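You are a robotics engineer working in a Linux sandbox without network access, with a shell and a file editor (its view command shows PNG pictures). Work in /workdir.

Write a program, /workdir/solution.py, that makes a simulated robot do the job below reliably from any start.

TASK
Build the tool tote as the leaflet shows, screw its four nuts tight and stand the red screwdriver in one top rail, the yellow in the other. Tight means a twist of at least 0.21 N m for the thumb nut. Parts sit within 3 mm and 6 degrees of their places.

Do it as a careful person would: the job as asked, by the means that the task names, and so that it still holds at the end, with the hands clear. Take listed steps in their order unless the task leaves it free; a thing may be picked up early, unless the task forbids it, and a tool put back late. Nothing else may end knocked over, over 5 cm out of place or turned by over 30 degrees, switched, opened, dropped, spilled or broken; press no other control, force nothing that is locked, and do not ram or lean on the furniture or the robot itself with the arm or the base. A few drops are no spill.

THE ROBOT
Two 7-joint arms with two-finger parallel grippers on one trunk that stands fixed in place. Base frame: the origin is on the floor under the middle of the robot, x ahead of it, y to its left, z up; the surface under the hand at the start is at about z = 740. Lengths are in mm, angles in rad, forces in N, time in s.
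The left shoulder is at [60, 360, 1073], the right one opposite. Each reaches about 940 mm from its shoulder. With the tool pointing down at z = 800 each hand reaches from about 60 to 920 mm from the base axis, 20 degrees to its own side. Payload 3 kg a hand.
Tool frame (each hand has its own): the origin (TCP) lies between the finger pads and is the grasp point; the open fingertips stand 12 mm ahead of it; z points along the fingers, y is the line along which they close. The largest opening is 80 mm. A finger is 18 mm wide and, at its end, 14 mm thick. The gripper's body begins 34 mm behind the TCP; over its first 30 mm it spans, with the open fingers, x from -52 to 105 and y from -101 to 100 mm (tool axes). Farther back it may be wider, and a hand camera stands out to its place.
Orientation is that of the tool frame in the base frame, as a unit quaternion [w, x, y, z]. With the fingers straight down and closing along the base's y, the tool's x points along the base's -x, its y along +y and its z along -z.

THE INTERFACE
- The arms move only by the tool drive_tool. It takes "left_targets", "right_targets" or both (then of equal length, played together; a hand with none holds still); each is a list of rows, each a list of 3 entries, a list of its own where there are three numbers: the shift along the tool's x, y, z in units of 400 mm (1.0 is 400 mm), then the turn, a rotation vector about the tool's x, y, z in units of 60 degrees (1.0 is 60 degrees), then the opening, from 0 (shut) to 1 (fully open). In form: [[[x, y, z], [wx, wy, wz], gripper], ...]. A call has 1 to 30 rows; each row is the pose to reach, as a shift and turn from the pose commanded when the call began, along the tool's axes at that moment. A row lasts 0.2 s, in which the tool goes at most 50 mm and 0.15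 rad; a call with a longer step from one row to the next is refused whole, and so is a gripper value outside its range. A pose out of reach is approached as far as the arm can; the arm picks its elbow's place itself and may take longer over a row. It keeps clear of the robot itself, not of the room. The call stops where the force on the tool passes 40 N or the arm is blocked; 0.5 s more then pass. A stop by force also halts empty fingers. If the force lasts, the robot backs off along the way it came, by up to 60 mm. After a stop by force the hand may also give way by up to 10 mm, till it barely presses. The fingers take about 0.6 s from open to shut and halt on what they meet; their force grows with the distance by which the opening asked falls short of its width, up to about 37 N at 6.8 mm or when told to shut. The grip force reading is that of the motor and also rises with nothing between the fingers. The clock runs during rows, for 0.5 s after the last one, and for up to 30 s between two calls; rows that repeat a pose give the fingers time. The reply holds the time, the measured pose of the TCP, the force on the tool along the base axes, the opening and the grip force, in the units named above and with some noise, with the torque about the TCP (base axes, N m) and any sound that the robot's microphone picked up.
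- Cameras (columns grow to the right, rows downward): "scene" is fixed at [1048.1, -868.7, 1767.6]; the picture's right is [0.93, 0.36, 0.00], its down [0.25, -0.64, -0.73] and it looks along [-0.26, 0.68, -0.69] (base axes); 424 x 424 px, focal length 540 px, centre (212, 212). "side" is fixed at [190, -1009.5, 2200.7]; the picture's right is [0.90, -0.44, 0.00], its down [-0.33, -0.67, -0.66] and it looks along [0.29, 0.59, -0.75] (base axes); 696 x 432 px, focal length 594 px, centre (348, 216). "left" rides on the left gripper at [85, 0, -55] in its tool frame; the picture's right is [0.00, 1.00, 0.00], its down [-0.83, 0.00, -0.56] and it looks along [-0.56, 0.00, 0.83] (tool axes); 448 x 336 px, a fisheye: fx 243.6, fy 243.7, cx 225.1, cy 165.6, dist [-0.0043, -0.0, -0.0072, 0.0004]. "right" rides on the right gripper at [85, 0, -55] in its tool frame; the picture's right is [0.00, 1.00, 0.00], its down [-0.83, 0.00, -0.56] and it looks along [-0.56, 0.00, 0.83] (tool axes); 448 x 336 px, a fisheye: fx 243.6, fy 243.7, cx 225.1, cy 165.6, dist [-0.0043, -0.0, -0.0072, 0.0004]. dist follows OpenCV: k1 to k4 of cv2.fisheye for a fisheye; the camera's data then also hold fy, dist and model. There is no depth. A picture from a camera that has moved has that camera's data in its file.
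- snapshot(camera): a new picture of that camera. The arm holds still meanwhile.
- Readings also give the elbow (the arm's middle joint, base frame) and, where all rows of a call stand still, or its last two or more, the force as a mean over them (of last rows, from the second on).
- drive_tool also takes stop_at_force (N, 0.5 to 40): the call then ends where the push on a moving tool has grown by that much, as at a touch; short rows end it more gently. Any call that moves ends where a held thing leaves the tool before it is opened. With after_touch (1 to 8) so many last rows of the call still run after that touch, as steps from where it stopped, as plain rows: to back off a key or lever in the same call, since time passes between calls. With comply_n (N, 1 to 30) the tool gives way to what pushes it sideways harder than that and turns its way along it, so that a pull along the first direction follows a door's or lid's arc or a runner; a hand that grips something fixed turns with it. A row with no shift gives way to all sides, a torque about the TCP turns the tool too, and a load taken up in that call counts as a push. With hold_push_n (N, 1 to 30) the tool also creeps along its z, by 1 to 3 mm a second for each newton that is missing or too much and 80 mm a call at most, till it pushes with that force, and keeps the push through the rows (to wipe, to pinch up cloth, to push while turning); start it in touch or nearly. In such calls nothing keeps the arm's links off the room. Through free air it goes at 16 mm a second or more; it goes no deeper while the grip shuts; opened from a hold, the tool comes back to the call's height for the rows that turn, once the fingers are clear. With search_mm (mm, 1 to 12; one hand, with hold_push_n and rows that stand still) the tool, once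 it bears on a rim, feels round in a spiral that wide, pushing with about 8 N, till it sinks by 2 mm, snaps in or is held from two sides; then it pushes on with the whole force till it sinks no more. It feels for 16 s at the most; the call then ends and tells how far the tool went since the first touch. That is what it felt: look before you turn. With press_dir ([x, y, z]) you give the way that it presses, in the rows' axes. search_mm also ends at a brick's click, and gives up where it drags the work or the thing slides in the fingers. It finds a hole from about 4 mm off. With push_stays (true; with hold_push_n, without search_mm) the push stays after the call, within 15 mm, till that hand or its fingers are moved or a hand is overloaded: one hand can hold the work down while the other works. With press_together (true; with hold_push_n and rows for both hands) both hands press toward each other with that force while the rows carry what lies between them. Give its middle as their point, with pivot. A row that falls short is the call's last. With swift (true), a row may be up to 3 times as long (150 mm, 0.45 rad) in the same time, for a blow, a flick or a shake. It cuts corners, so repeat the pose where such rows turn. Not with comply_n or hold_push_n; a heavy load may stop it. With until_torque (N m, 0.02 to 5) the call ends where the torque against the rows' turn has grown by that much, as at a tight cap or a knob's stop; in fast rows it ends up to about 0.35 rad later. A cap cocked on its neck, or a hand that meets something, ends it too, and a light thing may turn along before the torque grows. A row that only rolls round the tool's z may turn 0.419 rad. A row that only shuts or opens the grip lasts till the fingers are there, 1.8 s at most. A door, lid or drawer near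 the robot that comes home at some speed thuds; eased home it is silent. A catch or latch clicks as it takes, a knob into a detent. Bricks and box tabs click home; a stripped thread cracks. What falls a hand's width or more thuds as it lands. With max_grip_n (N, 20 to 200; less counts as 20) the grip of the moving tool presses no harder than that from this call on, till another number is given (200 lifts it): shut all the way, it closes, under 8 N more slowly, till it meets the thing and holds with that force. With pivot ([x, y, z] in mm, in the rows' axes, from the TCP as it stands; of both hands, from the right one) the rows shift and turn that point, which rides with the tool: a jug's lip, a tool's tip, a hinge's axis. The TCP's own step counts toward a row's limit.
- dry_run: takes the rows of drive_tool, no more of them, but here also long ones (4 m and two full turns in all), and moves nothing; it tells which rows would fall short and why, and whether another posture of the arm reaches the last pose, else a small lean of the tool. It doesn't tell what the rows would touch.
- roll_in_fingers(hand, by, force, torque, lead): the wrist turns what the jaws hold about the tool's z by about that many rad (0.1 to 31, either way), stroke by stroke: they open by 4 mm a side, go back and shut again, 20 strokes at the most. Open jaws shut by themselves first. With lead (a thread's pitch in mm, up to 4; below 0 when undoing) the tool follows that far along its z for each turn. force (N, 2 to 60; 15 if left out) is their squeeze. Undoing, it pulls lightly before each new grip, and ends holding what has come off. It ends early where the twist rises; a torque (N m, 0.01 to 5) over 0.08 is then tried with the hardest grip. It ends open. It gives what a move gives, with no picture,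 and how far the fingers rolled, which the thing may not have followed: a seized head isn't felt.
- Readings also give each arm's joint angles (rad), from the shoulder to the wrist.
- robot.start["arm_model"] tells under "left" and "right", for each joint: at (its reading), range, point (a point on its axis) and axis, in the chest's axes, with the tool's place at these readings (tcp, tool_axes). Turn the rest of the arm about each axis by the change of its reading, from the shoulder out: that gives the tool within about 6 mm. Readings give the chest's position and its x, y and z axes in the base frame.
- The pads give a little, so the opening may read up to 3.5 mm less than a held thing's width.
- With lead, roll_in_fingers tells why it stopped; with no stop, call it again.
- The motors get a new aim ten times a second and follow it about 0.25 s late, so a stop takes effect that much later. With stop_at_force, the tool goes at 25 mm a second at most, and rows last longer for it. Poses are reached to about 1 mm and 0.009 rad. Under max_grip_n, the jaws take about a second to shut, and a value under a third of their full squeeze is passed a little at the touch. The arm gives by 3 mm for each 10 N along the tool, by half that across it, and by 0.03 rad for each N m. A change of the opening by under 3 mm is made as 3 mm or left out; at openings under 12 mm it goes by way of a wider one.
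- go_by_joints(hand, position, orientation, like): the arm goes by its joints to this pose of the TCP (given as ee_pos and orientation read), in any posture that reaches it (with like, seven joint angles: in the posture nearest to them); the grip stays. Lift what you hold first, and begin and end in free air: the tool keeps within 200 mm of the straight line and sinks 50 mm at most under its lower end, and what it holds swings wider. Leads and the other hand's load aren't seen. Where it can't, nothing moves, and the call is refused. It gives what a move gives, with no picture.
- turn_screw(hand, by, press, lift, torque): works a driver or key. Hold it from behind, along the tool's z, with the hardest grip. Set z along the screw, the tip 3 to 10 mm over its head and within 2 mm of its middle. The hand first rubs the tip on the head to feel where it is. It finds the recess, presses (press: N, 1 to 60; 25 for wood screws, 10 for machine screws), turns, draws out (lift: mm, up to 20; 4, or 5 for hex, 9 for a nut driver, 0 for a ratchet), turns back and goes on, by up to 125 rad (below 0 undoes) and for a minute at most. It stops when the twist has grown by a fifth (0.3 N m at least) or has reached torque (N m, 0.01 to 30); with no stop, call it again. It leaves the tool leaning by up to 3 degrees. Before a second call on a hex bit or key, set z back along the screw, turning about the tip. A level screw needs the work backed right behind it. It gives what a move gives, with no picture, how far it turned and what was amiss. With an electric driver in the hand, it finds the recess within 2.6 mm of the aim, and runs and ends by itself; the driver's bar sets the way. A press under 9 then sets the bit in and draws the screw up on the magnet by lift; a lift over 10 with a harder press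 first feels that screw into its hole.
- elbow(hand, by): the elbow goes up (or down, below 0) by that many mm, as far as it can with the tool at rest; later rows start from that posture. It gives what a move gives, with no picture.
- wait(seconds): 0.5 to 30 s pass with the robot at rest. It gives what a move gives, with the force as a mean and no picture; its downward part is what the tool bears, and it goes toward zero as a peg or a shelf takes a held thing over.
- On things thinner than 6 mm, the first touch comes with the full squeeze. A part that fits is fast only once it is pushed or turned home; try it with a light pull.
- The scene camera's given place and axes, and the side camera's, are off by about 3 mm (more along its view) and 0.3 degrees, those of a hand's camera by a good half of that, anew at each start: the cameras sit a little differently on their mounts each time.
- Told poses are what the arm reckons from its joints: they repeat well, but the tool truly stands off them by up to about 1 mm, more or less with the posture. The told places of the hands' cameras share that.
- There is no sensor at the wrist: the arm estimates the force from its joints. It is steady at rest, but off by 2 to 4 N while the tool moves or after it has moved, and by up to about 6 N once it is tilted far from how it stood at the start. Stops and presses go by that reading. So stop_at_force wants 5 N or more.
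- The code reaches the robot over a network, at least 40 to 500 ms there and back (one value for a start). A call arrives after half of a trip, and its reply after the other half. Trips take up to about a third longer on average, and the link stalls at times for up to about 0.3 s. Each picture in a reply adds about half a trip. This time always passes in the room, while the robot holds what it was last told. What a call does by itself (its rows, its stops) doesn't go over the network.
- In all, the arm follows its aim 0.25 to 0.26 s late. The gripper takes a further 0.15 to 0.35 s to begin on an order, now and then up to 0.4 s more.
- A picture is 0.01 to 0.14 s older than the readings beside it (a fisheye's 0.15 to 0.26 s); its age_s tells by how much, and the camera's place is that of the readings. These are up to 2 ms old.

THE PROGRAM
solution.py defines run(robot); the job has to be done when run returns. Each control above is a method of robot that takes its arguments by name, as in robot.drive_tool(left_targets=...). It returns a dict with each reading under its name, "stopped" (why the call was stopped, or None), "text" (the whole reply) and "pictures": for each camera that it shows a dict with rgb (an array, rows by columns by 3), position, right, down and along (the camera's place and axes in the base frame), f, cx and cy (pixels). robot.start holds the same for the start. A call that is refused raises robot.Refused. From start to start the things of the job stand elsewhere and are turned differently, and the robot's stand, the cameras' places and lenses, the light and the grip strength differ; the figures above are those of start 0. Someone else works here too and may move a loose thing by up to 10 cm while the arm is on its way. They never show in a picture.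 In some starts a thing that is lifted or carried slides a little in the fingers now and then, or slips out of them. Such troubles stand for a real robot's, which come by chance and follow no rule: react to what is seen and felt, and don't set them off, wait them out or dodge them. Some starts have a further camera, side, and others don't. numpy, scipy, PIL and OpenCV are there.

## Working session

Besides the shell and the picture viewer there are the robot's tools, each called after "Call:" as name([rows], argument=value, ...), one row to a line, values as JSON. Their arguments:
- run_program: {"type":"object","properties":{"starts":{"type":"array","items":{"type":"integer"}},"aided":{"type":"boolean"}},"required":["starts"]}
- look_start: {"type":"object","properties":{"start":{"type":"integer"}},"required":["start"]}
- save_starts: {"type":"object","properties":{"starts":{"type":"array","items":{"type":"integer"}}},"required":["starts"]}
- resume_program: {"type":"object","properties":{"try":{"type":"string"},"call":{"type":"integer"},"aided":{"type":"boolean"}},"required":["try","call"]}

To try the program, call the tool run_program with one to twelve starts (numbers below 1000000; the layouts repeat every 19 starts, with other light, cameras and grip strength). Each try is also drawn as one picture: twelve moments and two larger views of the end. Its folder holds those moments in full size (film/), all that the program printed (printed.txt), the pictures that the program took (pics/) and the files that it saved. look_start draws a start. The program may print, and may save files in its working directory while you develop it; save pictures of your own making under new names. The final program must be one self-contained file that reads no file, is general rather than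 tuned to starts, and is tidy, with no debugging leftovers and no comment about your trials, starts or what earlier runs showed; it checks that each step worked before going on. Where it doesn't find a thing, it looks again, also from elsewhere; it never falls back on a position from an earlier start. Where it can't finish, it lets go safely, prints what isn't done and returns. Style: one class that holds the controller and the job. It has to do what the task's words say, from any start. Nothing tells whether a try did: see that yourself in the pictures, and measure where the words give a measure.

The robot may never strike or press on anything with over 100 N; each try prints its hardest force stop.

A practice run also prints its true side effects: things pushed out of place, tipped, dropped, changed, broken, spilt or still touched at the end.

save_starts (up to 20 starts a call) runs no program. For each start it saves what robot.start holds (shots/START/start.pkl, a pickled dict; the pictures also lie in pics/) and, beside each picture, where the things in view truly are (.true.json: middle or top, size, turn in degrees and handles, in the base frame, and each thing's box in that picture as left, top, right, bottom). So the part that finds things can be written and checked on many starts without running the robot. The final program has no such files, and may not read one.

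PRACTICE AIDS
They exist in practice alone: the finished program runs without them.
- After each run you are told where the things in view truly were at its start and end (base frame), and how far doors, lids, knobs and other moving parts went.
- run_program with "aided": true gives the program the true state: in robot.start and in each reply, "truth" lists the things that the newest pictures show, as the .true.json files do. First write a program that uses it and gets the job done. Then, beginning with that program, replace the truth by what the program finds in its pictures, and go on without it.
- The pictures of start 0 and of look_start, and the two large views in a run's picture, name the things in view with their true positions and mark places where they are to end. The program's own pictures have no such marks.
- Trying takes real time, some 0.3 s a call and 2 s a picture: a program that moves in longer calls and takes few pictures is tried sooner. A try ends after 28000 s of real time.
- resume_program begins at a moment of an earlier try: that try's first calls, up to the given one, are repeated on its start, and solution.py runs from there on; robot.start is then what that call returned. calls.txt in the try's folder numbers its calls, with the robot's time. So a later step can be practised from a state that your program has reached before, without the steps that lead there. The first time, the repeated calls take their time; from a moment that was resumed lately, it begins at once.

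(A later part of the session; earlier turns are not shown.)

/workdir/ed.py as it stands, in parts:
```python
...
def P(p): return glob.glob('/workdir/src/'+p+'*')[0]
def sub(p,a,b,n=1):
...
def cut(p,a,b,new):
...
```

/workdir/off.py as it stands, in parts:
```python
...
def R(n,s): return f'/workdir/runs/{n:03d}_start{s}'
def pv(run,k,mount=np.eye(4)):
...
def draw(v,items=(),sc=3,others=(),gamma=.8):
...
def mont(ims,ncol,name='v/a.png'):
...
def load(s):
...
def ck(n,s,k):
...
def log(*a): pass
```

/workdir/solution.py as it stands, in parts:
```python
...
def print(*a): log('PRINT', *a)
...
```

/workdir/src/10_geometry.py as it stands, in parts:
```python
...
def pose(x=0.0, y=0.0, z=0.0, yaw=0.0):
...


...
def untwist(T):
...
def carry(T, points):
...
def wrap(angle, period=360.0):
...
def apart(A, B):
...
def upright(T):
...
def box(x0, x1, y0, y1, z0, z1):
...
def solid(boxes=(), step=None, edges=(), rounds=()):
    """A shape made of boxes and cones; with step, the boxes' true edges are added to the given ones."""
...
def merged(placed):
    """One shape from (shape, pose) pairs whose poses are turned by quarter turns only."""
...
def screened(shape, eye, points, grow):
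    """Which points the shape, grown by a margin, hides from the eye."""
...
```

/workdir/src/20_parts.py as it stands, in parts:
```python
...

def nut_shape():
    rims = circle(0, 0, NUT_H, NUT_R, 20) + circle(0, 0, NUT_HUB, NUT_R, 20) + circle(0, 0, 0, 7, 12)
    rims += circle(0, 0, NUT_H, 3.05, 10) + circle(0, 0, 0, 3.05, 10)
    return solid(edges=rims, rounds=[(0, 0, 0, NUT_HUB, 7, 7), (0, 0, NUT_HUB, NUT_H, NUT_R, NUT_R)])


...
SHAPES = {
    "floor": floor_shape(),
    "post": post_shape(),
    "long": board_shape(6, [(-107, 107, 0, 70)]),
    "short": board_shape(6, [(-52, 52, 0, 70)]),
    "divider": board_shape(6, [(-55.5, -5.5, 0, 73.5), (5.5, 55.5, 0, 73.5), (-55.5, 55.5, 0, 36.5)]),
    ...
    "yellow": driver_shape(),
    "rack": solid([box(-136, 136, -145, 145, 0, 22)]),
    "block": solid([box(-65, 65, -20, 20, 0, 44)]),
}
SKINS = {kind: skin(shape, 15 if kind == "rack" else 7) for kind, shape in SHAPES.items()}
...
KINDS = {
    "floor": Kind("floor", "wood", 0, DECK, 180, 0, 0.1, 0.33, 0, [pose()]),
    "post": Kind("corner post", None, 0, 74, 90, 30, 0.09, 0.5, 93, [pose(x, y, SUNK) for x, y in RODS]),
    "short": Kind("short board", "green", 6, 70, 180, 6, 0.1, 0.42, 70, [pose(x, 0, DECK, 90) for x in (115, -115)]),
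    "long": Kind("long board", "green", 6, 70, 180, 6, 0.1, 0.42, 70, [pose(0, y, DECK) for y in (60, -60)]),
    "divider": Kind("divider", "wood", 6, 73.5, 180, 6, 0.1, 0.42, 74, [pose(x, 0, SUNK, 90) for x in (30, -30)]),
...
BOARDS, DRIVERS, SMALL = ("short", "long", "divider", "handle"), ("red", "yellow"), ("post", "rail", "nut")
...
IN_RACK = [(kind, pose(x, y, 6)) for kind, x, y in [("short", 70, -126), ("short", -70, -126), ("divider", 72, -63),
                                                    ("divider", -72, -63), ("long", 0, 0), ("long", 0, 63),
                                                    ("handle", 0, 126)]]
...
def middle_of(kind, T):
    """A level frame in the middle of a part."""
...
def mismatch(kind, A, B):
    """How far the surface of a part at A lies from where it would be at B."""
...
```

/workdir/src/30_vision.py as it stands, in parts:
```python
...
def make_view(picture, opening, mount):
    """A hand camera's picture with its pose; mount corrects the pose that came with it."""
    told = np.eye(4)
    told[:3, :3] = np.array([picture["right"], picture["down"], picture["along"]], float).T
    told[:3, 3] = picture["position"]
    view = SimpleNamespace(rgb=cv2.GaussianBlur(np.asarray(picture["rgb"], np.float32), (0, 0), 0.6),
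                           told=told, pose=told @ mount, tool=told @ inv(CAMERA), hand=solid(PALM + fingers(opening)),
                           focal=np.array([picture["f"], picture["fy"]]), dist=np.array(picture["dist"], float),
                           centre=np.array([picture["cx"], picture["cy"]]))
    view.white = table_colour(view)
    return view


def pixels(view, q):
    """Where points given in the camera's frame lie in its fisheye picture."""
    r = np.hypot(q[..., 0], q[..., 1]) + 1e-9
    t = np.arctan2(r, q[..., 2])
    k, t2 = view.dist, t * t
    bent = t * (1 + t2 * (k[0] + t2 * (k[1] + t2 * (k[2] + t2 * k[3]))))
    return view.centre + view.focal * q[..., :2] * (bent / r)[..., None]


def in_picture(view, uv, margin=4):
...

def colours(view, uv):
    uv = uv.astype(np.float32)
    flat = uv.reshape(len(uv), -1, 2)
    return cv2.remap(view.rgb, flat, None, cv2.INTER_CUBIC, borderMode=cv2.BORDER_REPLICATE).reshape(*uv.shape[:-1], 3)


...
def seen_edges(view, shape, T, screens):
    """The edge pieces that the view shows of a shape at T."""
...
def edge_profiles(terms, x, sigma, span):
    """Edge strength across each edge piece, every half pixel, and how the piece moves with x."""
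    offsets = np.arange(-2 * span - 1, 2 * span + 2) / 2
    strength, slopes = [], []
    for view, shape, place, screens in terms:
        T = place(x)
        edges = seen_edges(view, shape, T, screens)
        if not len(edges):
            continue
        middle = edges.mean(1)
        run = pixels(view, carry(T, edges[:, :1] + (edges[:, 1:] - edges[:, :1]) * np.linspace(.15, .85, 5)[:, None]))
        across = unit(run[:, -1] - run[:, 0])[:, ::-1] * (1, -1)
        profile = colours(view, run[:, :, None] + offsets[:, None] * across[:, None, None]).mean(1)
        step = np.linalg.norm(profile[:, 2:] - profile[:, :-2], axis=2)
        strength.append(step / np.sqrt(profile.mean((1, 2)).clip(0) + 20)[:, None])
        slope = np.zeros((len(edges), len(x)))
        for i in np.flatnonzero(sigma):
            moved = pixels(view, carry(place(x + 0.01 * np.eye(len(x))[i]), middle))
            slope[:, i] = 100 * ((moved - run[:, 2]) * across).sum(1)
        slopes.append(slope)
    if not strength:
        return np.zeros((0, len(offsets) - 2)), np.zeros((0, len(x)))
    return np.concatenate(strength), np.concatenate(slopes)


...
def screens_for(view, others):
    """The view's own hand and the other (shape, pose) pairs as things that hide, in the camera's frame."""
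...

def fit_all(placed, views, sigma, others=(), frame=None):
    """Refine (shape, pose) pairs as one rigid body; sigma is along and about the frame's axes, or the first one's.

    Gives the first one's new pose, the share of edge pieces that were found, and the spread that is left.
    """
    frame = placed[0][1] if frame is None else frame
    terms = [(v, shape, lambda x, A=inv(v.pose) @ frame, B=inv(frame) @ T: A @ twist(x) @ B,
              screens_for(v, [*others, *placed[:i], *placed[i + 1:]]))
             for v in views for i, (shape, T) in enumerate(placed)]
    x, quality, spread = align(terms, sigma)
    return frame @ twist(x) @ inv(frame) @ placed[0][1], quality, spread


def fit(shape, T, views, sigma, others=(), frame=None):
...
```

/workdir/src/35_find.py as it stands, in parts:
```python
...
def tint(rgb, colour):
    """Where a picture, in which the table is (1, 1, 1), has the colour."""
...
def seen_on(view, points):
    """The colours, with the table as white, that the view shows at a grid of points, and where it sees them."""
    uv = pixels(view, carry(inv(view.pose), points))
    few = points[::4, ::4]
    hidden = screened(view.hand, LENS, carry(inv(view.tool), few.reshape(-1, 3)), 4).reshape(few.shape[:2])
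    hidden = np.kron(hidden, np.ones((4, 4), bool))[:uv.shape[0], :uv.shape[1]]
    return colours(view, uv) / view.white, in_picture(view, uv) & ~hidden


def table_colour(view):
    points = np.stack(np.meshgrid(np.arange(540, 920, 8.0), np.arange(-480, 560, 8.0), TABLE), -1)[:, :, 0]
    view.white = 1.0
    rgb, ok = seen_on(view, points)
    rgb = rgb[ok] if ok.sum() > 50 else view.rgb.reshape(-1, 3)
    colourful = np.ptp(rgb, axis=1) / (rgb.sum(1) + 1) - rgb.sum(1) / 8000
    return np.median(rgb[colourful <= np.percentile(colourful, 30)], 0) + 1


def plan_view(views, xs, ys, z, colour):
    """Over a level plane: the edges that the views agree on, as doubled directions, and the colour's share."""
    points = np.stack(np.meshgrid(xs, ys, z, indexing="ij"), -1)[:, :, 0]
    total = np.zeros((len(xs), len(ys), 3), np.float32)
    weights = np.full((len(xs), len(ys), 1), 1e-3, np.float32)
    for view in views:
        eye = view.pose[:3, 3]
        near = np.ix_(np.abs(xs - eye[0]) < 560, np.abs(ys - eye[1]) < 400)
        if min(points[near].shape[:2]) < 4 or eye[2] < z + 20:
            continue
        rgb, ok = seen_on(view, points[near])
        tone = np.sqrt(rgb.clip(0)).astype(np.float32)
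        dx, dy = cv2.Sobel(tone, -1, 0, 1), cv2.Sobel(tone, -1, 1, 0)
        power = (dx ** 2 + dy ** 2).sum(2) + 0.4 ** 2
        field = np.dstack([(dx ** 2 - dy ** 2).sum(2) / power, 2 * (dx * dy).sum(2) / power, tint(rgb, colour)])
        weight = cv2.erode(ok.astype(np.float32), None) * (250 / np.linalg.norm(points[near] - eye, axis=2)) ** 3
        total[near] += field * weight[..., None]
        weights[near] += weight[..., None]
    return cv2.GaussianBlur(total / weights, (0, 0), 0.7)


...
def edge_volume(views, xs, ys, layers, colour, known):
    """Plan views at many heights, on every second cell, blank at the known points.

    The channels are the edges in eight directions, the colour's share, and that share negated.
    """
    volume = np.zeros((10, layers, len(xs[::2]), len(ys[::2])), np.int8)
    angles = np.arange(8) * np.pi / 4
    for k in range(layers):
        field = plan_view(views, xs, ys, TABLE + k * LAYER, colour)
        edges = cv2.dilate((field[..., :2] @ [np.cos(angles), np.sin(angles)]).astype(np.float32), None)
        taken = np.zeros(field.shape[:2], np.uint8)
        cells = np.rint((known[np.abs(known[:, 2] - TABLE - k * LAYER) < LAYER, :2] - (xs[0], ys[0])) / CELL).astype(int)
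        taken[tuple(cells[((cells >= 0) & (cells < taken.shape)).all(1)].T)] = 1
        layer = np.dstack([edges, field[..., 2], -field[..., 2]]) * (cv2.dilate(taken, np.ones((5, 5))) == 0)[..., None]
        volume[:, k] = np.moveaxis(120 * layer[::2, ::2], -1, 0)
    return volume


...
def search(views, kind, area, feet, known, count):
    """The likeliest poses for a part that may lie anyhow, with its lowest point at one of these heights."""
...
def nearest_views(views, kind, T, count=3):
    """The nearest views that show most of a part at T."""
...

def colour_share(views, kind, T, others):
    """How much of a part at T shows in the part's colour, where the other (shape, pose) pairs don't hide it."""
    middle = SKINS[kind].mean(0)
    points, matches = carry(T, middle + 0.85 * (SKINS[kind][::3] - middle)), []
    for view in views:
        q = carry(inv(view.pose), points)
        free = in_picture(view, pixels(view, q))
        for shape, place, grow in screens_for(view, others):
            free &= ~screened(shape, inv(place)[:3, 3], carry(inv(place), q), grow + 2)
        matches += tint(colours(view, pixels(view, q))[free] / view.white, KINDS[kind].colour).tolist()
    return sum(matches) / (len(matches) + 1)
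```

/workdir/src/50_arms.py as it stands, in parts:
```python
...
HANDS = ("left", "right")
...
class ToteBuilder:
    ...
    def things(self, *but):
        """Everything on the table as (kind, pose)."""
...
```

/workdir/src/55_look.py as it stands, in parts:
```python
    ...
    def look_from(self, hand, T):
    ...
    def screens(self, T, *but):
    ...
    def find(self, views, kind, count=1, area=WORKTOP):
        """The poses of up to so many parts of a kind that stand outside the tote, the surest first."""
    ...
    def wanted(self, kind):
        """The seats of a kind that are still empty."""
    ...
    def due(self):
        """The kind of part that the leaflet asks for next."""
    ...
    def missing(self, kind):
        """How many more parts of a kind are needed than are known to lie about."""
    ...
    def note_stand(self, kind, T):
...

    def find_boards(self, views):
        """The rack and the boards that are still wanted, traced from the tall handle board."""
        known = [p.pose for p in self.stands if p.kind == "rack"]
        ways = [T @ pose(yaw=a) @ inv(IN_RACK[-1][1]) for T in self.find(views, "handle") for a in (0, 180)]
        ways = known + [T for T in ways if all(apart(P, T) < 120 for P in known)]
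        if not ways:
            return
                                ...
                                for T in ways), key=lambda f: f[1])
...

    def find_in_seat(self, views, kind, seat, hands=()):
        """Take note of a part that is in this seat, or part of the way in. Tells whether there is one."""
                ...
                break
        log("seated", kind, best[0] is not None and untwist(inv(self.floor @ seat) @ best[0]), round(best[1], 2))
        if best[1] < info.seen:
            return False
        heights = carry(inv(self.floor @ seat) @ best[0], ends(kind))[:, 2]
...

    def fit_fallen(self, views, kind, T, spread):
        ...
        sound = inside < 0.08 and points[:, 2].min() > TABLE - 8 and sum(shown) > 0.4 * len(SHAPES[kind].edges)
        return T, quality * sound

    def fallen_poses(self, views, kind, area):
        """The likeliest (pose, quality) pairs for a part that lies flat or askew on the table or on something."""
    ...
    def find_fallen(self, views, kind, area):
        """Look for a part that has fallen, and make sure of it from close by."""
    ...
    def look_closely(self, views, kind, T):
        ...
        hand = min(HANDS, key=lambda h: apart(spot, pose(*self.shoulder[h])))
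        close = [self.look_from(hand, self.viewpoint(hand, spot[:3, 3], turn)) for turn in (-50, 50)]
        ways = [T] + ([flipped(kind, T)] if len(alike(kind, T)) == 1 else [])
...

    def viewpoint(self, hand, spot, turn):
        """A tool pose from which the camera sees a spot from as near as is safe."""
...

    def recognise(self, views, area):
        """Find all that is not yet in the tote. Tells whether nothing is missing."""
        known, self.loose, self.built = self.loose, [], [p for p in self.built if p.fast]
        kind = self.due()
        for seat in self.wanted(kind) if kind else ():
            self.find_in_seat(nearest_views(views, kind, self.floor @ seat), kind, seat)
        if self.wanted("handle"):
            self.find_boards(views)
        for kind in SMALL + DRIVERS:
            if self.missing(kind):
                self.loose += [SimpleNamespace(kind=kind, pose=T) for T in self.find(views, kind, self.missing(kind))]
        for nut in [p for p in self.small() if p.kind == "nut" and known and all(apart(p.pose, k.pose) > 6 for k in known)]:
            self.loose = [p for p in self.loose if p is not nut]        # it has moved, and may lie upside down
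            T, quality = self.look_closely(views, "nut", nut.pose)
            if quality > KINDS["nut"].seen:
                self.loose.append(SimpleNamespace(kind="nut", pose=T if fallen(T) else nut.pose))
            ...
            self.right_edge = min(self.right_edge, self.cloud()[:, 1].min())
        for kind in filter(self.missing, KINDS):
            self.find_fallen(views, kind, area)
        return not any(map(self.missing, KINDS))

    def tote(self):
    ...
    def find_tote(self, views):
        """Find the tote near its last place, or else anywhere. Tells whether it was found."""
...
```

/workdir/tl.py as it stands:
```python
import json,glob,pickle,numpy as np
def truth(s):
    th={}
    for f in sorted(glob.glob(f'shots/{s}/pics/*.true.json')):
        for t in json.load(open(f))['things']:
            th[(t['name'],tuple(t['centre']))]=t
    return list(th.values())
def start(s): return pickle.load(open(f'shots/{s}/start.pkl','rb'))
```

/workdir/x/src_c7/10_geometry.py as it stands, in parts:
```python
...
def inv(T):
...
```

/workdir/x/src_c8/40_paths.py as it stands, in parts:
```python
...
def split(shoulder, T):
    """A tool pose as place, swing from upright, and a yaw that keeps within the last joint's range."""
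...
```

View /workdir/v/a.png

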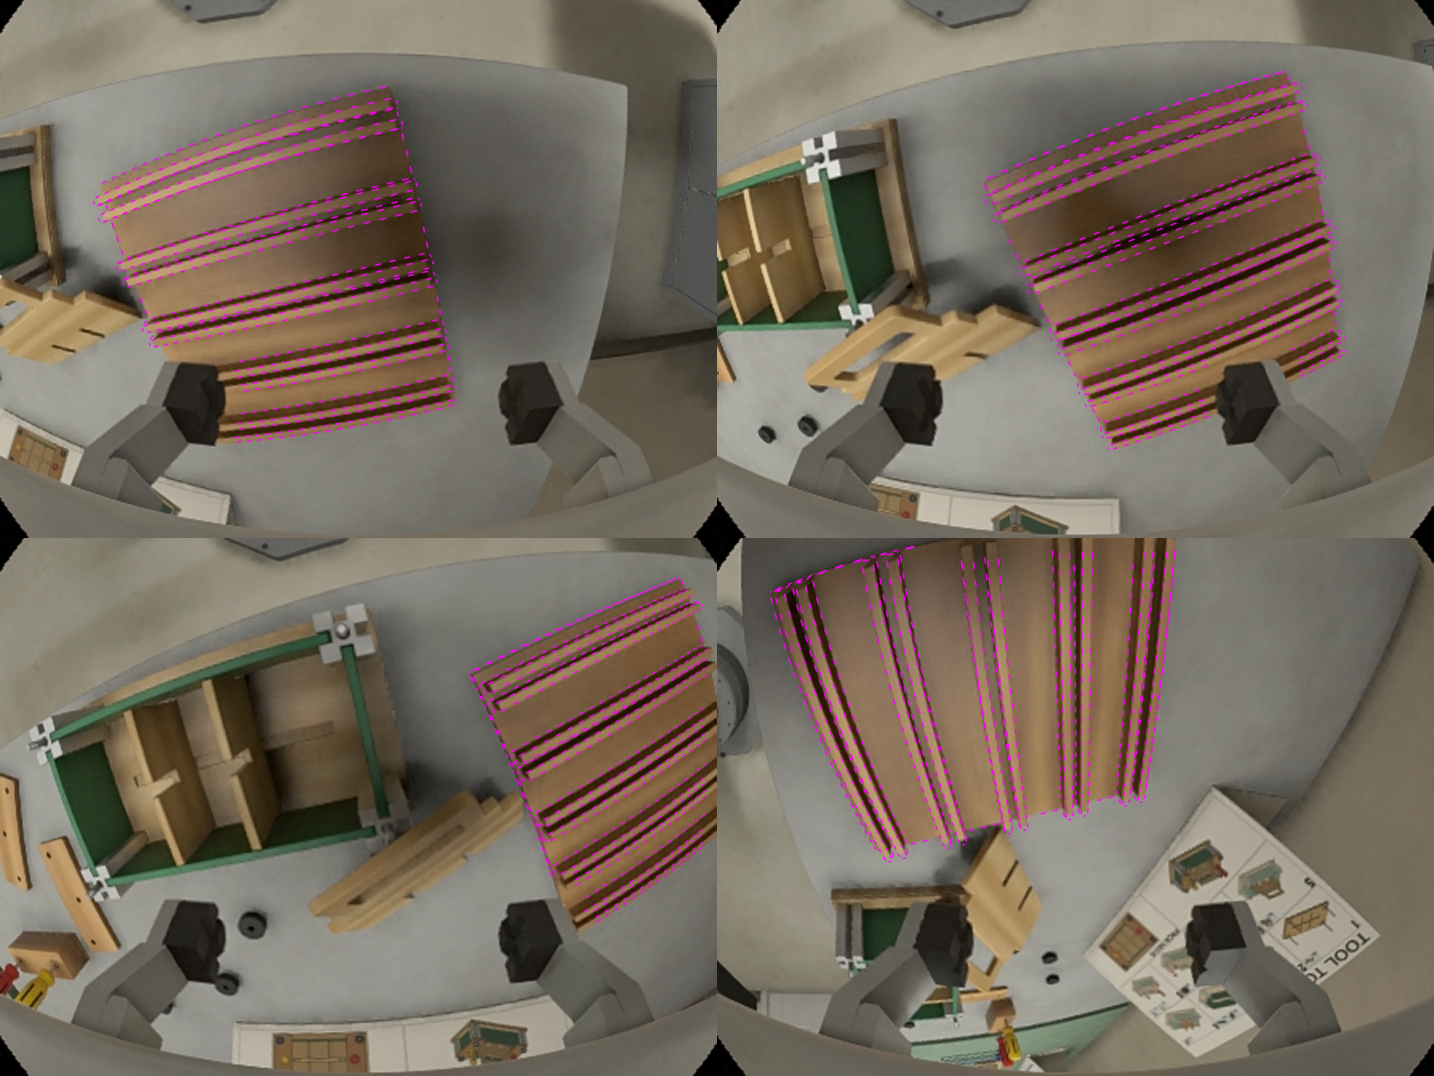

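```bash
cd /workdir && cp -r src x/src_c9 && cat ed.py && python - <<'E'
from ed import *
sub('20','''def nut_shape():''','''def rack_shape():
    ribs = [box(-135, 135, *sorted((y + side * gap, y + side * (gap + 7))), 0, 22.5)
            for y, gap in ((-126, 4.5), (-63, 4.5), (0, 4.5), (63, 4.5), (126, 5.5)) for side in (1, -1)]
    return solid([box(-135, 135, -146, 146, 0, 6)] + ribs, 15)


def nut_shape():''')
sub('20','''"rack": solid([box(-136, 136, -145, 145, 0, 22)]),
    "block": solid([box(-65, 65, -20, 20, 0, 44)]),''','''"rack": rack_shape(),
    "block": solid([box(-65, 65, -20, 20, 0, 44)], 10),''')
E
cat > mkset.py <<'E'
from off import *
import re
NAME={'post':'post','short':'short','long':'long side','divider':'divider','handle':'handle','rail':'rail','nut':'nut','red':'red','yellow':'yellow'}
def events(run,s):
    L=open(R(run,s)+'/log.txt').read().split('\n')
    for idx,l in enumerate(L):
        if l.startswith('TROUBLE') and re.search('slipped|dropped|drawn into',l):
            kind=[k for k in KINDS if KINDS[k].name in l][0]
            cs=[int(x.split()[1][2:]) for x in L[:idx] if x.startswith('== ck')]
            pics=[];close=[];tgt=pics
            for x in L[idx+1:]:
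                if x.startswith(('find','seated','tote again')): tgt=close
                if x.startswith(('== ck','TROUBLE')): break
                m=re.match(r'  #\d+ pic (\d+) (\w+)',x)
                if m: tgt.append((int(m.group(1)),m.group(2)))
            sus=[x for x in L[:idx] if ' p=[' in x][-1]; sus=np.array(eval(re.search(r' p=(\[.*?\])',sus).group(1)))
            if len(pics)==16 and cs: yield dict(run=run,s=s,kind=kind,ck=cs[-1],pics=pics,close=close,sus=sus)
def load_case(e):
    b=ck(e['run'],e['s'],e['ck']); b.held={h:None for h in HANDS}; b.floor=upright(b.floor)
    def V(ps):
        vs=[pv(R(e['run'],e['s']),k,b.mount[h]) for k,h in ps]
        for v,(k,h) in zip(vs,ps): v.by=h
        return vs
    vs=V(e['pics']); tr={}
    for v in vs:
        for t in v.truth or []:
            if NAME[e['kind']] in t['name']: tr[tuple(np.round(np.array(t['centre'])/3))]=t
    return b,vs,V(e['close']),list(tr.values())
if __name__=='__main__':
    E=[e for run in map(int,sys.argv[1:]) for d in sorted(glob.glob(f'runs/{run:03d}_start*')) for e in events(run,int(d.split('start')[1]))]
    pickle.dump(E,open('x/set.pkl','wb'))
    for i,e in enumerate(E):
        b,vs,cl,tr=load_case(e); known=[middle_of(k,T)[:3,3] for k,T in b.things() if k==e['kind']]
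        odd=[t for t in tr if all(np.linalg.norm(np.array(t['centre'])-k)>5 for k in known)]
        print(i,e['run'],e['s'],e['ck'],e['kind'],len(cl),[(np.round(t['centre']).astype(int).tolist(),t['tilt']) for t in odd])
E
python mkset.py 20 21 22 23
```

```text
import glob
def P(p): return glob.glob('/workdir/src/'+p+'*')[0]
def sub(p,a,b,n=1):
    p=P(p); s=open(p).read(); assert a in s,(p,a); open(p,'w').write(s.replace(a,b) if n==0 else s.replace(a,b,n))
def cut(p,a,b,new):
    p=P(p); s=open(p).read(); i=s.index(a); j=s.index(b,i+1) if b else len(s); open(p,'w').write(s[:i]+new+s[j:])
0 20 39 2 post 32 [([632, 193, 767], 103)]Traceback (most recent call last):
  File "/workdir/mkset.py", line 33, in <module>
    b,vs,cl,tr=load_case(e); known=[middle_of(k,T)[:3,3] for k,T in b.things() if k==e['kind']]
               ~~~~~~~~~^^^
  File "/workdir/mkset.py", line 27, in load_case
    if NAME[e['kind']] in t['name']: tr[tuple(np.round(np.array(t['centre'])/3))]=t
       ~~~~^^^^^^^^^^^
KeyError: 'floor'
```

```bash
cd /workdir && sed -i 's/kind=\[k for k in KINDS if KINDS\[k\].name in l\]\[0\]/kind=[k for k in KINDS if "a "+KINDS[k].name in l][0]/' mkset.py && python mkset.py 20 21 22 23
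```

```text
0 20 39 2 post 32 [([632, 193, 767], 103)]
1 20 41 3 rail 0 [([661, -173, 750], 11)]
2 20 48 1 post 0 [([729, -237, 777], 0)]
3 20 48 4 rail 0 []
4 20 54 1 post 32 [([646, -194, 755], 90)]
5 21 45 18 nut 2 []
6 21 45 20 nut 2 []
7 21 47 14 long 0 [([708, 181, 743], 90)]
8 21 52 14 long 2 [([754, 374, 781], 6)]
9 21 54 0 post 2 [([538, -120, 755], 90)]
10 22 39 0 post 2 [([639, -283, 755], 90)]
11 22 47 0 post 0 []
12 22 47 25 nut 2 []
13 22 58 13 nut 2 []
14 22 58 21 handle 38 [([779, 202, 819], 4)]
15 22 60 6 post 0 [([882, -106, 777], 0)]
16 22 60 7 post 2 [([912, -62, 755], 90)]
17 23 0 16 long 2 [([746, 84, 799], 79)]
18 23 0 20 divider 24 [([674, 345, 765], 90)]
19 23 10 9 short 0 [([831, -189, 812], 1), ([852, -104, 812], 1)]
20 23 10 11 short 0 [([831, -189, 812], 1), ([852, -104, 812], 1)]
21 23 10 15 long 2 [([755, 204, 775], 0)]
22 23 10 17 divider 0 [([612, 17, 834], 34)]
23 23 10 21 divider 2 [([616, -12, 761], 90), ([630, -27, 800], 86)]
24 23 12 6 short 24 [([639, 308, 772], 45), ([917, -366, 812], 1), ([922, -278, 812], 1)]
25 23 13 9 long 2 [([716, 223, 797], 0)]
26 23 13 12 long 0 [([600, -6, 837], 10)]
27 23 13 15 divider 22 [([620, 207, 761], 87)]
28 23 13 22 handle 6 [([717, 149, 806], 36)]
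29 23 16 0 post 2 [([640, -54, 769], 67)]
30 23 16 13 long 0 []
31 23 16 18 divider 2 [([648, 168, 777], 0)]
32 23 2 8 short 0 [([573, 439, 781], 0), ([876, -301, 812], 1), ([878, -213, 812], 1)]
33 23 2 13 divider 2 [([627, 17, 797], 78)]
34 23 2 14 divider 2 [([627, 17, 797], 78)]
35 23 2 19 handle 2 [([698, 225, 760], 89)]
36 23 3 7 short 0 [([646, -152, 793], 0), ([882, -384, 812], 1), ([886, -296, 812], 1)]
37 23 3 12 divider 0 [([688, 189, 755], 90)]
38 23 3 16 divider 0 [([688, 189, 755], 90), ([641, -69, 791], 0)]
39 23 6 8 short 22 [([609, -37, 761], 90), ([865, -224, 812], 1), ([915, -152, 812], 1)]
40 23 6 10 long 2 [([573, 57, 799], 81)]
41 23 6 15 long 2 [([796, 405, 773], 43)]
42 23 6 19 divider 2 [([620, 229, 777], 0)]
43 23 7 6 short 22 [([615, -205, 846], 18), ([773, -507, 812], 1), ([781, -420, 812], 1)]
44 23 7 9 short 0 [([585, 300, 781], 0), ([773, -507, 812], 1), ([781, -420, 812], 1)]
45 23 7 11 long 0 []
46 23 7 17 handle 28 [([731, 35, 798], 41)]
47 23 9 17 divider 0 [([655, 514, 783], 0)]
```

```bash
cd /workdir && python - <<'E'
from ed import *
sub('30','''    view.white = table_colour(view)
    return view
''','''    view.white = table_colour(view)
    tone = np.sqrt(view.rgb.clip(0))
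    view.edges = edge_field(tone, 2.5)
    view.novel = np.ones(tone.shape[:2], np.float32)
    return view


def edge_field(tone, faint):
    """An image's edges as doubled directions, of length near 1 where they are well over the faint ones."""
    dx, dy = cv2.Sobel(tone, -1, 0, 1), cv2.Sobel(tone, -1, 1, 0)
    power = (dx ** 2 + dy ** 2).sum(2) + faint ** 2
    return np.dstack([(dx ** 2 - dy ** 2).sum(2), 2 * (dx * dy).sum(2)]) / power[..., None]
''')
sub('30','''def colours(view, uv):
    uv = uv.astype(np.float32)
    flat = uv.reshape(len(uv), -1, 2)
    return cv2.remap(view.rgb, flat, None, cv2.INTER_CUBIC, borderMode=cv2.BORDER_REPLICATE).reshape(*uv.shape[:-1], 3)
''','''def sample(image, uv):
    flat = uv.astype(np.float32).reshape(len(uv), -1, 2)
    values = cv2.remap(image, flat, None, cv2.INTER_CUBIC, borderMode=cv2.BORDER_REPLICATE)
    return values.reshape(uv.shape[:-1] + image.shape[2:])
''')
sub('30','colours(view, run','sample(view.rgb, run')
sub('30','''def fit_all(''','''def edge_pixels(view, placed, others=()):
    """The edge pieces that the view shows of these (shape, pose) pairs, in the picture."""
    pieces = [np.zeros((0, 2, 2))]
    for i, (shape, T) in enumerate(placed):
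        near = [(other, P) for other, P in [*placed[:i], *placed[i + 1:], *others] if apart(P, T) < 260]
        T = inv(view.pose) @ T
        pieces.append(pixels(view, carry(T, seen_edges(view, shape, T, screens_for(view, near)))))
    return np.concatenate(pieces)


def traced(view, pieces, width):
    mask = np.zeros(view.rgb.shape[:2], np.uint8)
    return cv2.polylines(mask, list(np.rint(16 * pieces).astype(np.int32)), False, 1, width, shift=4) > 0


def explain(view, known):
    """Mark the picture's edges that the known (shape, pose) pairs account for as not novel."""
    pieces = edge_pixels(view, known)
    run = pieces[:, 1] - pieces[:, 0]
    expected = np.degrees(2 * np.arctan2(run[:, 1], -run[:, 0]))
    shown = np.degrees(np.arctan2(view.edges[..., 1], view.edges[..., 0]))
    view.novel[:] = 1
    for angle in range(0, 360, 30):
        view.novel[traced(view, pieces[np.abs(wrap(expected - angle)) <= 15], 5) & (np.abs(wrap(shown - angle)) < 45)] = 0


def fit_all(''')
sub('35','''    """The colours, with the table as white, that the view shows at a grid of points, and where it sees them."""''','''    """Where a grid of points lies in the picture, and which of them it shows."""''')
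sub('35','''    return colours(view, uv) / view.white, in_picture(view, uv) & ~hidden''','''    return uv, in_picture(view, uv) & ~hidden''')
sub('35','''    view.white = 1.0
    rgb, ok = seen_on(view, points)
    rgb = rgb[ok] if''','''    uv, ok = seen_on(view, points)
    rgb = sample(view.rgb, uv)[ok] if''')
sub('35','''        rgb, ok = seen_on(view, points[near])
        tone = np.sqrt(rgb.clip(0)).astype(np.float32)
        dx, dy = cv2.Sobel(tone, -1, 0, 1), cv2.Sobel(tone, -1, 1, 0)
        power = (dx ** 2 + dy ** 2).sum(2) + 0.4 ** 2
        field = np.dstack([(dx ** 2 - dy ** 2).sum(2) / power, 2 * (dx * dy).sum(2) / power, tint(rgb, colour)])
''','''        uv, ok = seen_on(view, points[near])
        rgb = sample(view.rgb, uv) / view.white
        edges = edge_field(np.sqrt(rgb.clip(0)).astype(np.float32), 0.4) * sample(view.novel, uv)[..., None]
        field = np.dstack([edges, tint(rgb, colour)])
''')
sub('35','''"""Over a level plane: the edges that''','''"""Over a level plane: the novel edges that''')
sub('35','''        layer = np.dstack([edges, field[..., 2], -field[..., 2]]) * (cv2.dilate(taken, np.ones((5, 5))) == 0)[..., None]
        volume[:, k] = np.moveaxis(120 * layer[::2, ::2], -1, 0)''','''        share = field[..., 2] * (cv2.dilate(taken, np.ones((5, 5))) == 0)
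        volume[:, k] = np.moveaxis(120 * np.dstack([edges, share, -share])[::2, ::2], -1, 0)''')
sub('35','''    """Plan views at many heights, on every second cell, blank at the known points.

    The channels are the edges in eight directions, the colour's share, and that share negated.''','''    """Plan views at many heights, on every second cell.

    The channels are the edges in eight directions, the colour's share except at the known points, and that negated.''')
cut('35','def colour_share(',None,'''def evidence(views, kind, T, others):
    """For a part at T, among other (shape, pose) pairs: the share of its edges that show as novel ones in the
    pictures, and the shares of its faces that show in its colour and without any edge."""
    novel, coloured, plain = [0.0], [0.0], [0.0]
    for view in views:
        pieces = edge_pixels(view, [(SHAPES[kind], T)], others)
        if not len(pieces):
            continue
        run = pieces[:, 1] - pieces[:, 0]
        angle = 2 * np.arctan2(run[:, 1], -run[:, 0])
        shown = sample(view.edges * view.novel[..., None], pieces.mean(1))
        novel += (shown[:, 0] * np.cos(angle) + shown[:, 1] * np.sin(angle) > 0.3).tolist()
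        q = carry(inv(view.pose) @ T, SKINS[kind])
        uv = pixels(view, q)
        free = in_picture(view, uv) & (sample(traced(view, pieces, 9).astype(np.float32), uv) < 0.5)
        for shape, place, grow in screens_for(view, others) + [(SHAPES[kind], inv(view.pose) @ T, -3.5)]:
            free &= ~screened(shape, inv(place)[:3, 3], carry(inv(place), q), grow + 3)
        coloured += tint(sample(view.rgb, uv)[free] / view.white, KINDS[kind].colour).tolist()
        plain += (sample(cv2.dilate(np.linalg.norm(view.edges, axis=2), None), uv)[free] < 0.5).tolist()
    return np.mean(novel), np.mean(coloured), np.mean(plain), len(plain)


''')
E
cat > t.py <<'E'
from mkset import *
E=pickle.load(open('x/set.pkl','rb'))
e=E[46]; b,vs,cl,tr=load_case(e); b.find_tote(vs); b.loose=[p for p in b.loose if p.kind!='handle']
t=time.time()
known=[(SHAPES[k],T) for k,T in b.things()]
for v in vs: explain(v,known)
print(time.time()-t)
def show(v):
    m=np.linalg.norm(v.edges,axis=2); im=np.dstack([m*v.novel,m*v.novel,m])*255
    return cv2.resize(im.astype(np.uint8),None,fx=1.5,fy=1.5)
mont([show(vs[2]),show(vs[5]),draw(vs[2],sc=1.5),draw(vs[5],sc=1.5)],2)
E
python t.py
```

```text
1.1982371807098389
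```

View /workdir/v/a.png

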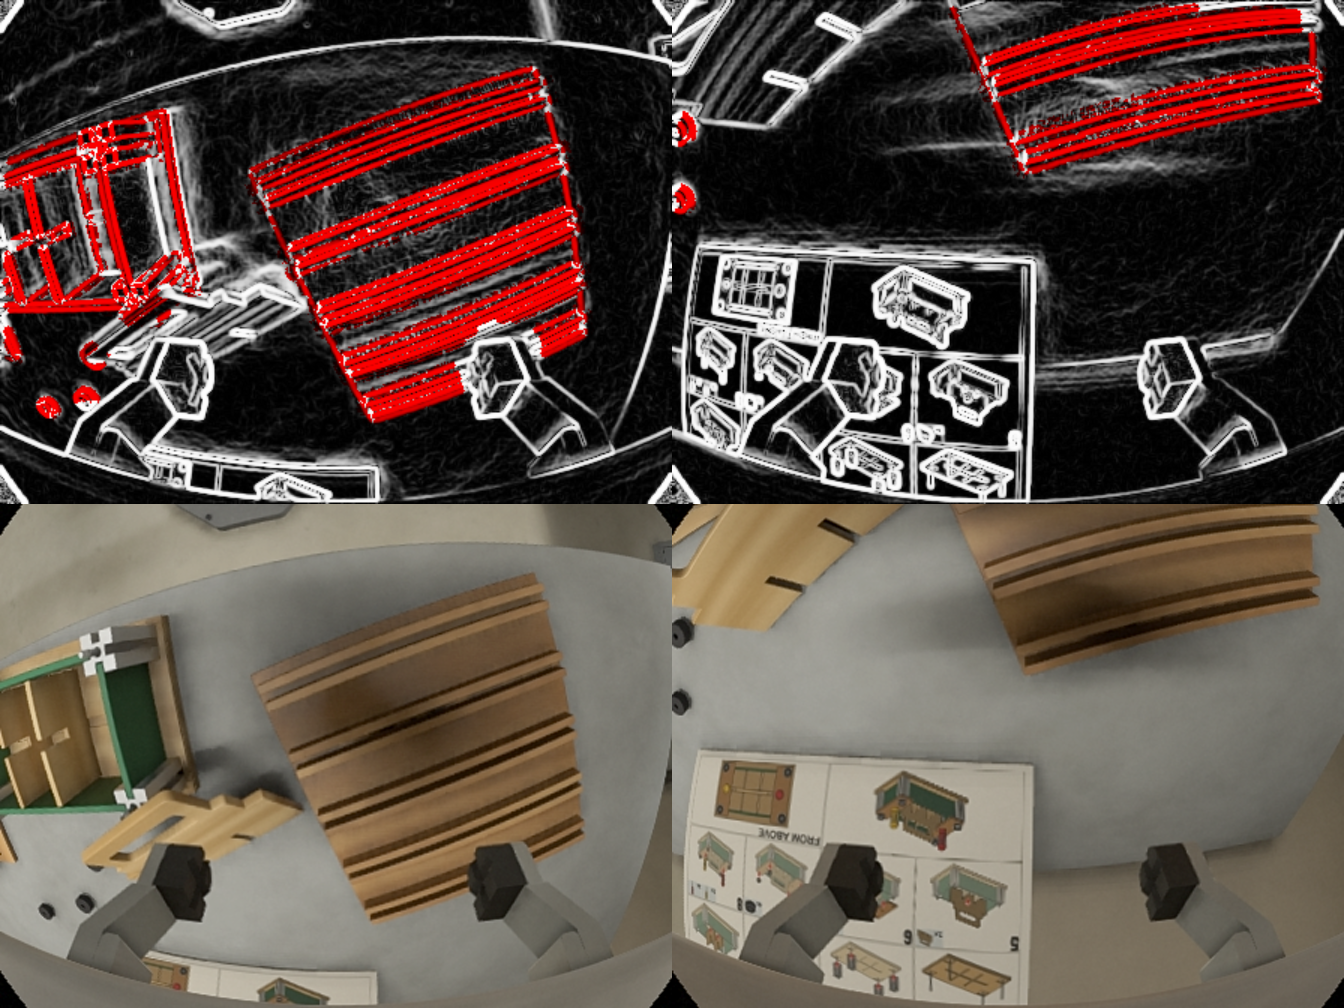

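```bash
cd /workdir && python - <<'E'
from ed import *
sub('35','axis=2), None), uv)[free] < 0.5)','axis=2), None), uv)[free] < 0.75)')
cut('55','    def find_boards(','    def find_in_seat(','''    def find_rack(self, views):
        """The boards' rack, near where it was or else traced from the tall handle board."""
        known = [p.pose for p in self.stands if p.kind == "rack"]
        ways = [T @ pose(yaw=a) @ inv(IN_RACK[-1][1]) for T in self.find(views, "handle") for a in (0, 180)]
        ways = known + [T for T in ways if all(apart(P, T) < 120 for P in known)]
        load = merged([(SHAPES["rack"], pose())] + [(SHAPES[kind], place) for kind, place in IN_RACK if self.wanted(kind)])
        fits = [fit(load, T, nearest_views(views, "rack", T, 4), (3, 2, 0, 0, 0, 1.5)) for T in ways]
        log("rack fits", [round(f[1], 2) for f in fits])
        for T, quality, _ in sorted(fits, key=lambda f: -f[1])[:1]:
            if quality > 0.35:
                self.note_stand("rack", T)

    def find_boards(self, views, rack):
        """The boards that are still wanted and stand in the rack."""
        for kind in BOARDS:
            fits = []
            for place in [place for k, place in IN_RACK if k == kind and self.missing(kind)]:
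                others = [(SHAPES[k], rack @ P) for k, P in IN_RACK if P is not place and self.wanted(k)]
                others.append((SHAPES["rack"], rack))
                near, tries = nearest_views(views, kind, rack @ place, 4), []
                for x in (0, -60, 60, -20, 20, -40, 40):
                    tries.append(fit(SHAPES[kind], rack @ place @ pose(x), near, (12, 1, 0, 1, 0, 0.5), others))
                    if tries[-1][1] > 0.66 and (kind != "long" or len(tries) > 2):
                        break
                T, quality, _ = max(tries, key=lambda f: f[1])
                quality = rating(near, kind, T, quality, others)
                if quality > KINDS[kind].seen:
                    fits.append((quality, SimpleNamespace(kind=kind, pose=T)))
            self.loose += [part for _, part in sorted(fits, key=lambda f: -f[0])[:self.missing(kind)]]

''')
sub('55','''        log("seated", kind, best[0] is not None and untwist(inv(self.floor @ seat) @ best[0]), round(best[1], 2))
        if best[1] < info.seen:
            return False''','''        log("seated", kind, best[0] is not None and untwist(inv(self.floor @ seat) @ best[0]), round(best[1], 2))
        if best[1] < info.seen or not hands and rating(views, kind, *best, self.screens(best[0])) < info.seen:
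            return False''')
sub('55','''        return T, quality * sound
''','''        return T, rating(near, kind, T, quality, screens) if sound else 0.0
''')
sub('55','''        kind = self.due()
        for seat in self.wanted(kind) if kind else ():
            self.find_in_seat(nearest_views(views, kind, self.floor @ seat), kind, seat)
        if self.wanted("handle"):
            self.find_boards(views)
''','''        if self.wanted("handle"):
            self.find_rack(views)
        self.discount(views)
        kind = self.due()
        for seat in self.wanted(kind) if kind else ():
            self.find_in_seat(nearest_views(views, kind, self.floor @ seat), kind, seat)
        for rack in [p for p in self.stands if p.kind == "rack"]:
            self.find_boards(views, rack.pose)
''')
sub('55','''        for kind in filter(self.missing, KINDS):
            self.find_fallen(views, kind, area)
''','''        for kind in filter(self.missing, KINDS):
            self.discount(views)
            self.find_fallen(views, kind, area)
''')
sub('55','''    def recognise(''','''    def discount(self, views):
        """Keep the edges of all that is known from being taken for those of something else."""
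        for view in views:
            explain(view, [(SHAPES[kind], T) for kind, T in self.things()])
        return views

    def recognise(''')
sub('55','''        close = [self.look_from(hand, self.viewpoint(hand, spot[:3, 3], turn)) for turn in (-50, 50)]''','''        close = self.discount([self.look_from(hand, self.viewpoint(hand, spot[:3, 3], turn)) for turn in (-50, 50)])''')
open(P('35'),'a').write('''def rating(views, kind, T, quality, others):
    return quality


''')
E
cat > ev.py <<'E'
# ev.py I.. : candidates with their evidence -> x/ev/I.pkl
import os; os.environ['OMP_NUM_THREADS']=os.environ['OPENBLAS_NUM_THREADS']='1'
import off
from mkset import *
cv2.setNumThreads(1)
E=pickle.load(open('x/set.pkl','rb'))
real=off.rating
for i in map(int,sys.argv[1:]):
    e=E[i]; b,vs,cl,tr=load_case(e); b.find_tote(vs); rec=[]; t0=time.time()
    alltr={tuple(np.round(np.array(t['centre'])/3)):t for v in vs for t in v.truth}.values()
    def err(kind,T): return min([np.linalg.norm(middle_of(kind,T)[:3,3]-t['centre']) for t in alltr if NAME[kind] in t['name']]+[999])
    def spy(views,kind,T,q,others):
        r=real(views,kind,T,q,others)
        rec.append((sys._getframe(1).f_code.co_name,kind,err(kind,T),q,*evidence(views,kind,T,others),r,T)); return r
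    off.rating=spy
    b.look_closely=lambda v,k,T:(T,1); out=[]
    def ff(v,kind,area):
        f=b.fallen_poses(v,kind,area); out.append((kind,f))
    b.find_fallen=ff; b.recognise(vs,[(c-220,c+220) for c in e['sus'][:2]])
    print(i,e['kind'],'%.0fs'%(time.time()-t0),'loose',[(p.kind,round(err(p.kind,p.pose))) for p in b.loose if p.kind not in ('nut','red','yellow') and err(p.kind,p.pose)>3.5],
          [(k,[(round(err(k,T)),round(float(q),2)) for T,q in f[:1]+[x for x in f if mismatch(k,x[0],f[0][0])>8][:2]]) for k,f in out],flush=True)
    pickle.dump(rec,open(f'x/ev/{i}.pkl','wb'))
E
mkdir -p x/ev; (python ev.py $(seq 0 2 47) > x/ev/a.txt 2>&1 &  python ev.py $(seq 1 2 47) > x/ev/b.txt 2>&1; wait); sort -n x/ev/a.txt x/ev/b.txt | cut -c1-200
```

```text
0 post 30s loose [] [('post', [(2, 0.73), (11, 0.49), (10, 0.48)])]
1 rail 14s loose [('rail', 5)] []
2 post 15s loose [] []
3 rail 14s loose [] []
4 post 30s loose [] [('post', [(1, 0.72), (10, 0.63), (106, 0.42)])]
5 nut 4s loose [] []
6 nut 4s loose [] []
7 long 11s loose [('long', 268)] []
8 long 13s loose [] []
9 post 29s loose [] [('post', [(1, 0.63), (91, 0.43), (82, 0.41)])]
10 post 30s loose [] [('post', [(1, 0.58), (131, 0.42), (131, 0.39)])]
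11 post 15s loose [] []
12 nut 4s loose [] []
13 nut 12s loose [] []
14 handle 39s loose [] [('handle', [(2, 0.59), (77, 0.45), (32, 0.31)])]
15 post 13s loose [] []
16 post 27s loose [] [('post', [(2, 0.67), (88, 0.53), (90, 0.52)])]
17 long 13s loose [('long', 408)] []
18 divider 27s loose [] [('divider', [(2, 0.68), (125, 0.64), (125, 0.64)])]
19 short 11s loose [] []
20 short 10s loose [] []
21 long 11s loose [('long', 244)] []
22 divider 10s loose [('divider', 69)] []
23 divider 32s loose [] [('divider', [(69, 0.68), (71, 0.48), (49, 0.47)])]
24 short 11s loose [('short', 83)] []
25 long 33s loose [] [('long', [(2, 0.68), (18, 0.65), (19, 0.65)])]
26 long 10s loose [('long', 5)] []
27 divider 30s loose [] [('divider', [(2, 0.75), (133, 0.62), (133, 0.62)])]
28 handle 37s loose [] [('handle', [(200, 0.43), (147, 0.32), (304, 0.32)])]
29 post 28s loose [] [('post', [(4, 0.56), (11, 0.44), (25, 0.43)])]
30 long 13s loose [] []
31 divider 11s loose [('divider', 209)] []
32 short 12s loose [] []
33 divider 33s loose [] [('divider', [(95, 0.49), (80, 0.43), (27, 0.38)])]
34 divider 32s loose [] [('divider', [(84, 0.48), (22, 0.47), (81, 0.45)])]
35 handle 37s loose [] [('handle', [(302, 0.72), (301, 0.7), (279, 0.69)])]
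36 short 12s loose [] []
37 divider 12s loose [('divider', 84)] []
38 divider 10s loose [] []
39 short 12s loose [('short', 71)] []
40 long 34s loose [] [('long', [(1, 0.71), (21, 0.5), (34, 0.49)])]
41 long 31s loose [] [('long', [(2, 0.73), (303, 0.6), (339, 0.52)])]
42 divider 27s loose [] [('divider', [(1, 0.72), (132, 0.56), (174, 0.42)])]
43 short 12s loose [('short', 12)] []
44 short 12s loose [] []
45 long 12s loose [] []
46 handle 35s loose [] [('handle', [(4, 0.56), (52, 0.38), (205, 0.34)])]
47 divider 11s loose [] []
```

```bash
cd /workdir && cat > t.py <<'E'
import pickle,numpy as np
np.set_printoptions(precision=2,suppress=True,linewidth=170)
rows=[(i,)+r[:-1] for i in range(48) for r in pickle.load(open(f'x/ev/{i}.pkl','rb'))]
for fn in ('find_boards','find_in_seat','fit_fallen'):
  for grp in (('short','long'),('divider','handle'),('post',),('rail','nut')):
    R=[r for r in rows if r[1]==fn and r[2] in grp]
    if not R: continue
    A=np.array([(r[0],)+r[3:9] for r in R],float)
    g=A[A[:,1]<5]; bad=A[(A[:,1]>15)&(A[:,2]>.36)]
    print(fn,grp,len(g),len(bad))
    for nm,X in(('good',g),('bad',bad)):
        if len(X): print('  ',nm,*[k+str(np.percentile(X[:,j],[0,5,50,95,100])) for j,k in((2,'q'),(3,'nov'),(4,'col'),(5,'pl'))])
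E
python t.py
```

```text
find_boards ('short', 'long') 81 14
   good q[0.63 0.67 0.81 0.89 0.9 ] nov[0.12 0.18 0.37 0.85 0.9 ] col[0.   0.   0.3  0.69 0.93] pl[0.   0.   0.71 0.86 0.9 ]
   bad q[0.37 0.4  0.46 0.62 0.65] nov[0.01 0.01 0.04 0.11 0.12] col[0.   0.   0.   0.03 0.1 ] pl[0.   0.   0.05 0.38 0.5 ]
find_boards ('divider', 'handle') 109 8
   good q[0.51 0.59 0.73 0.82 0.86] nov[0.32 0.44 0.63 0.87 0.89] col[0.47 0.98 0.99 1.   1.  ] pl[0.17 0.3  0.64 1.   1.  ]
   bad q[0.37 0.37 0.4  0.48 0.5 ] nov[0.   0.01 0.03 0.11 0.14] col[0.96 0.97 0.99 0.99 0.99] pl[0.   0.   0.02 0.23 0.31]
find_in_seat ('short', 'long') 2 0
   good q[0.53 0.55 0.72 0.88 0.9 ] nov[0.61 0.63 0.73 0.84 0.85] col[0.76 0.76 0.76 0.76 0.76] pl[0.82 0.83 0.87 0.92 0.93]
find_in_seat ('divider', 'handle') 1 1
   good q[0.77 0.77 0.77 0.77 0.77] nov[0.71 0.71 0.71 0.71 0.71] col[1. 1. 1. 1. 1.] pl[0.92 0.92 0.92 0.92 0.92]
   bad q[0.45 0.45 0.45 0.45 0.45] nov[0.23 0.23 0.23 0.23 0.23] col[0.97 0.97 0.97 0.97 0.97] pl[0.55 0.55 0.55 0.55 0.55]
fit_fallen ('short', 'long') 24 58
   good q[0.62 0.63 0.71 0.73 0.73] nov[0.54 0.54 0.82 0.89 0.89] col[0.56 0.56 1.   1.   1.  ] pl[0.78 0.78 0.98 1.   1.  ]
   bad q[0.36 0.38 0.48 0.65 0.67] nov[0.15 0.28 0.58 0.77 0.86] col[0.   0.   0.   0.91 0.94] pl[0.   0.   0.86 1.   1.  ]
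fit_fallen ('divider', 'handle') 66 114
   good q[0.4  0.51 0.67 0.75 0.76] nov[0.59 0.63 0.77 0.84 0.84] col[0.98 0.98 1.   1.   1.  ] pl[0.86 0.9  1.   1.   1.  ]
   bad q[0.36 0.37 0.44 0.69 0.72] nov[0.02 0.1  0.4  0.7  0.73] col[0.   0.   0.94 1.   1.  ] pl[0.   0.   0.71 0.94 0.97]
fit_fallen ('post',) 53 52
   good q[0.55 0.56 0.63 0.72 0.73] nov[0.68 0.72 0.8  0.86 0.86] col[0. 0. 0. 0. 0.] pl[0. 0. 0. 0. 0.]
   bad q[0.36 0.37 0.4  0.52 0.53] nov[0.09 0.29 0.43 0.54 0.54] col[0. 0. 0. 0. 0.] pl[0.   0.   0.   0.5  0.67]
```

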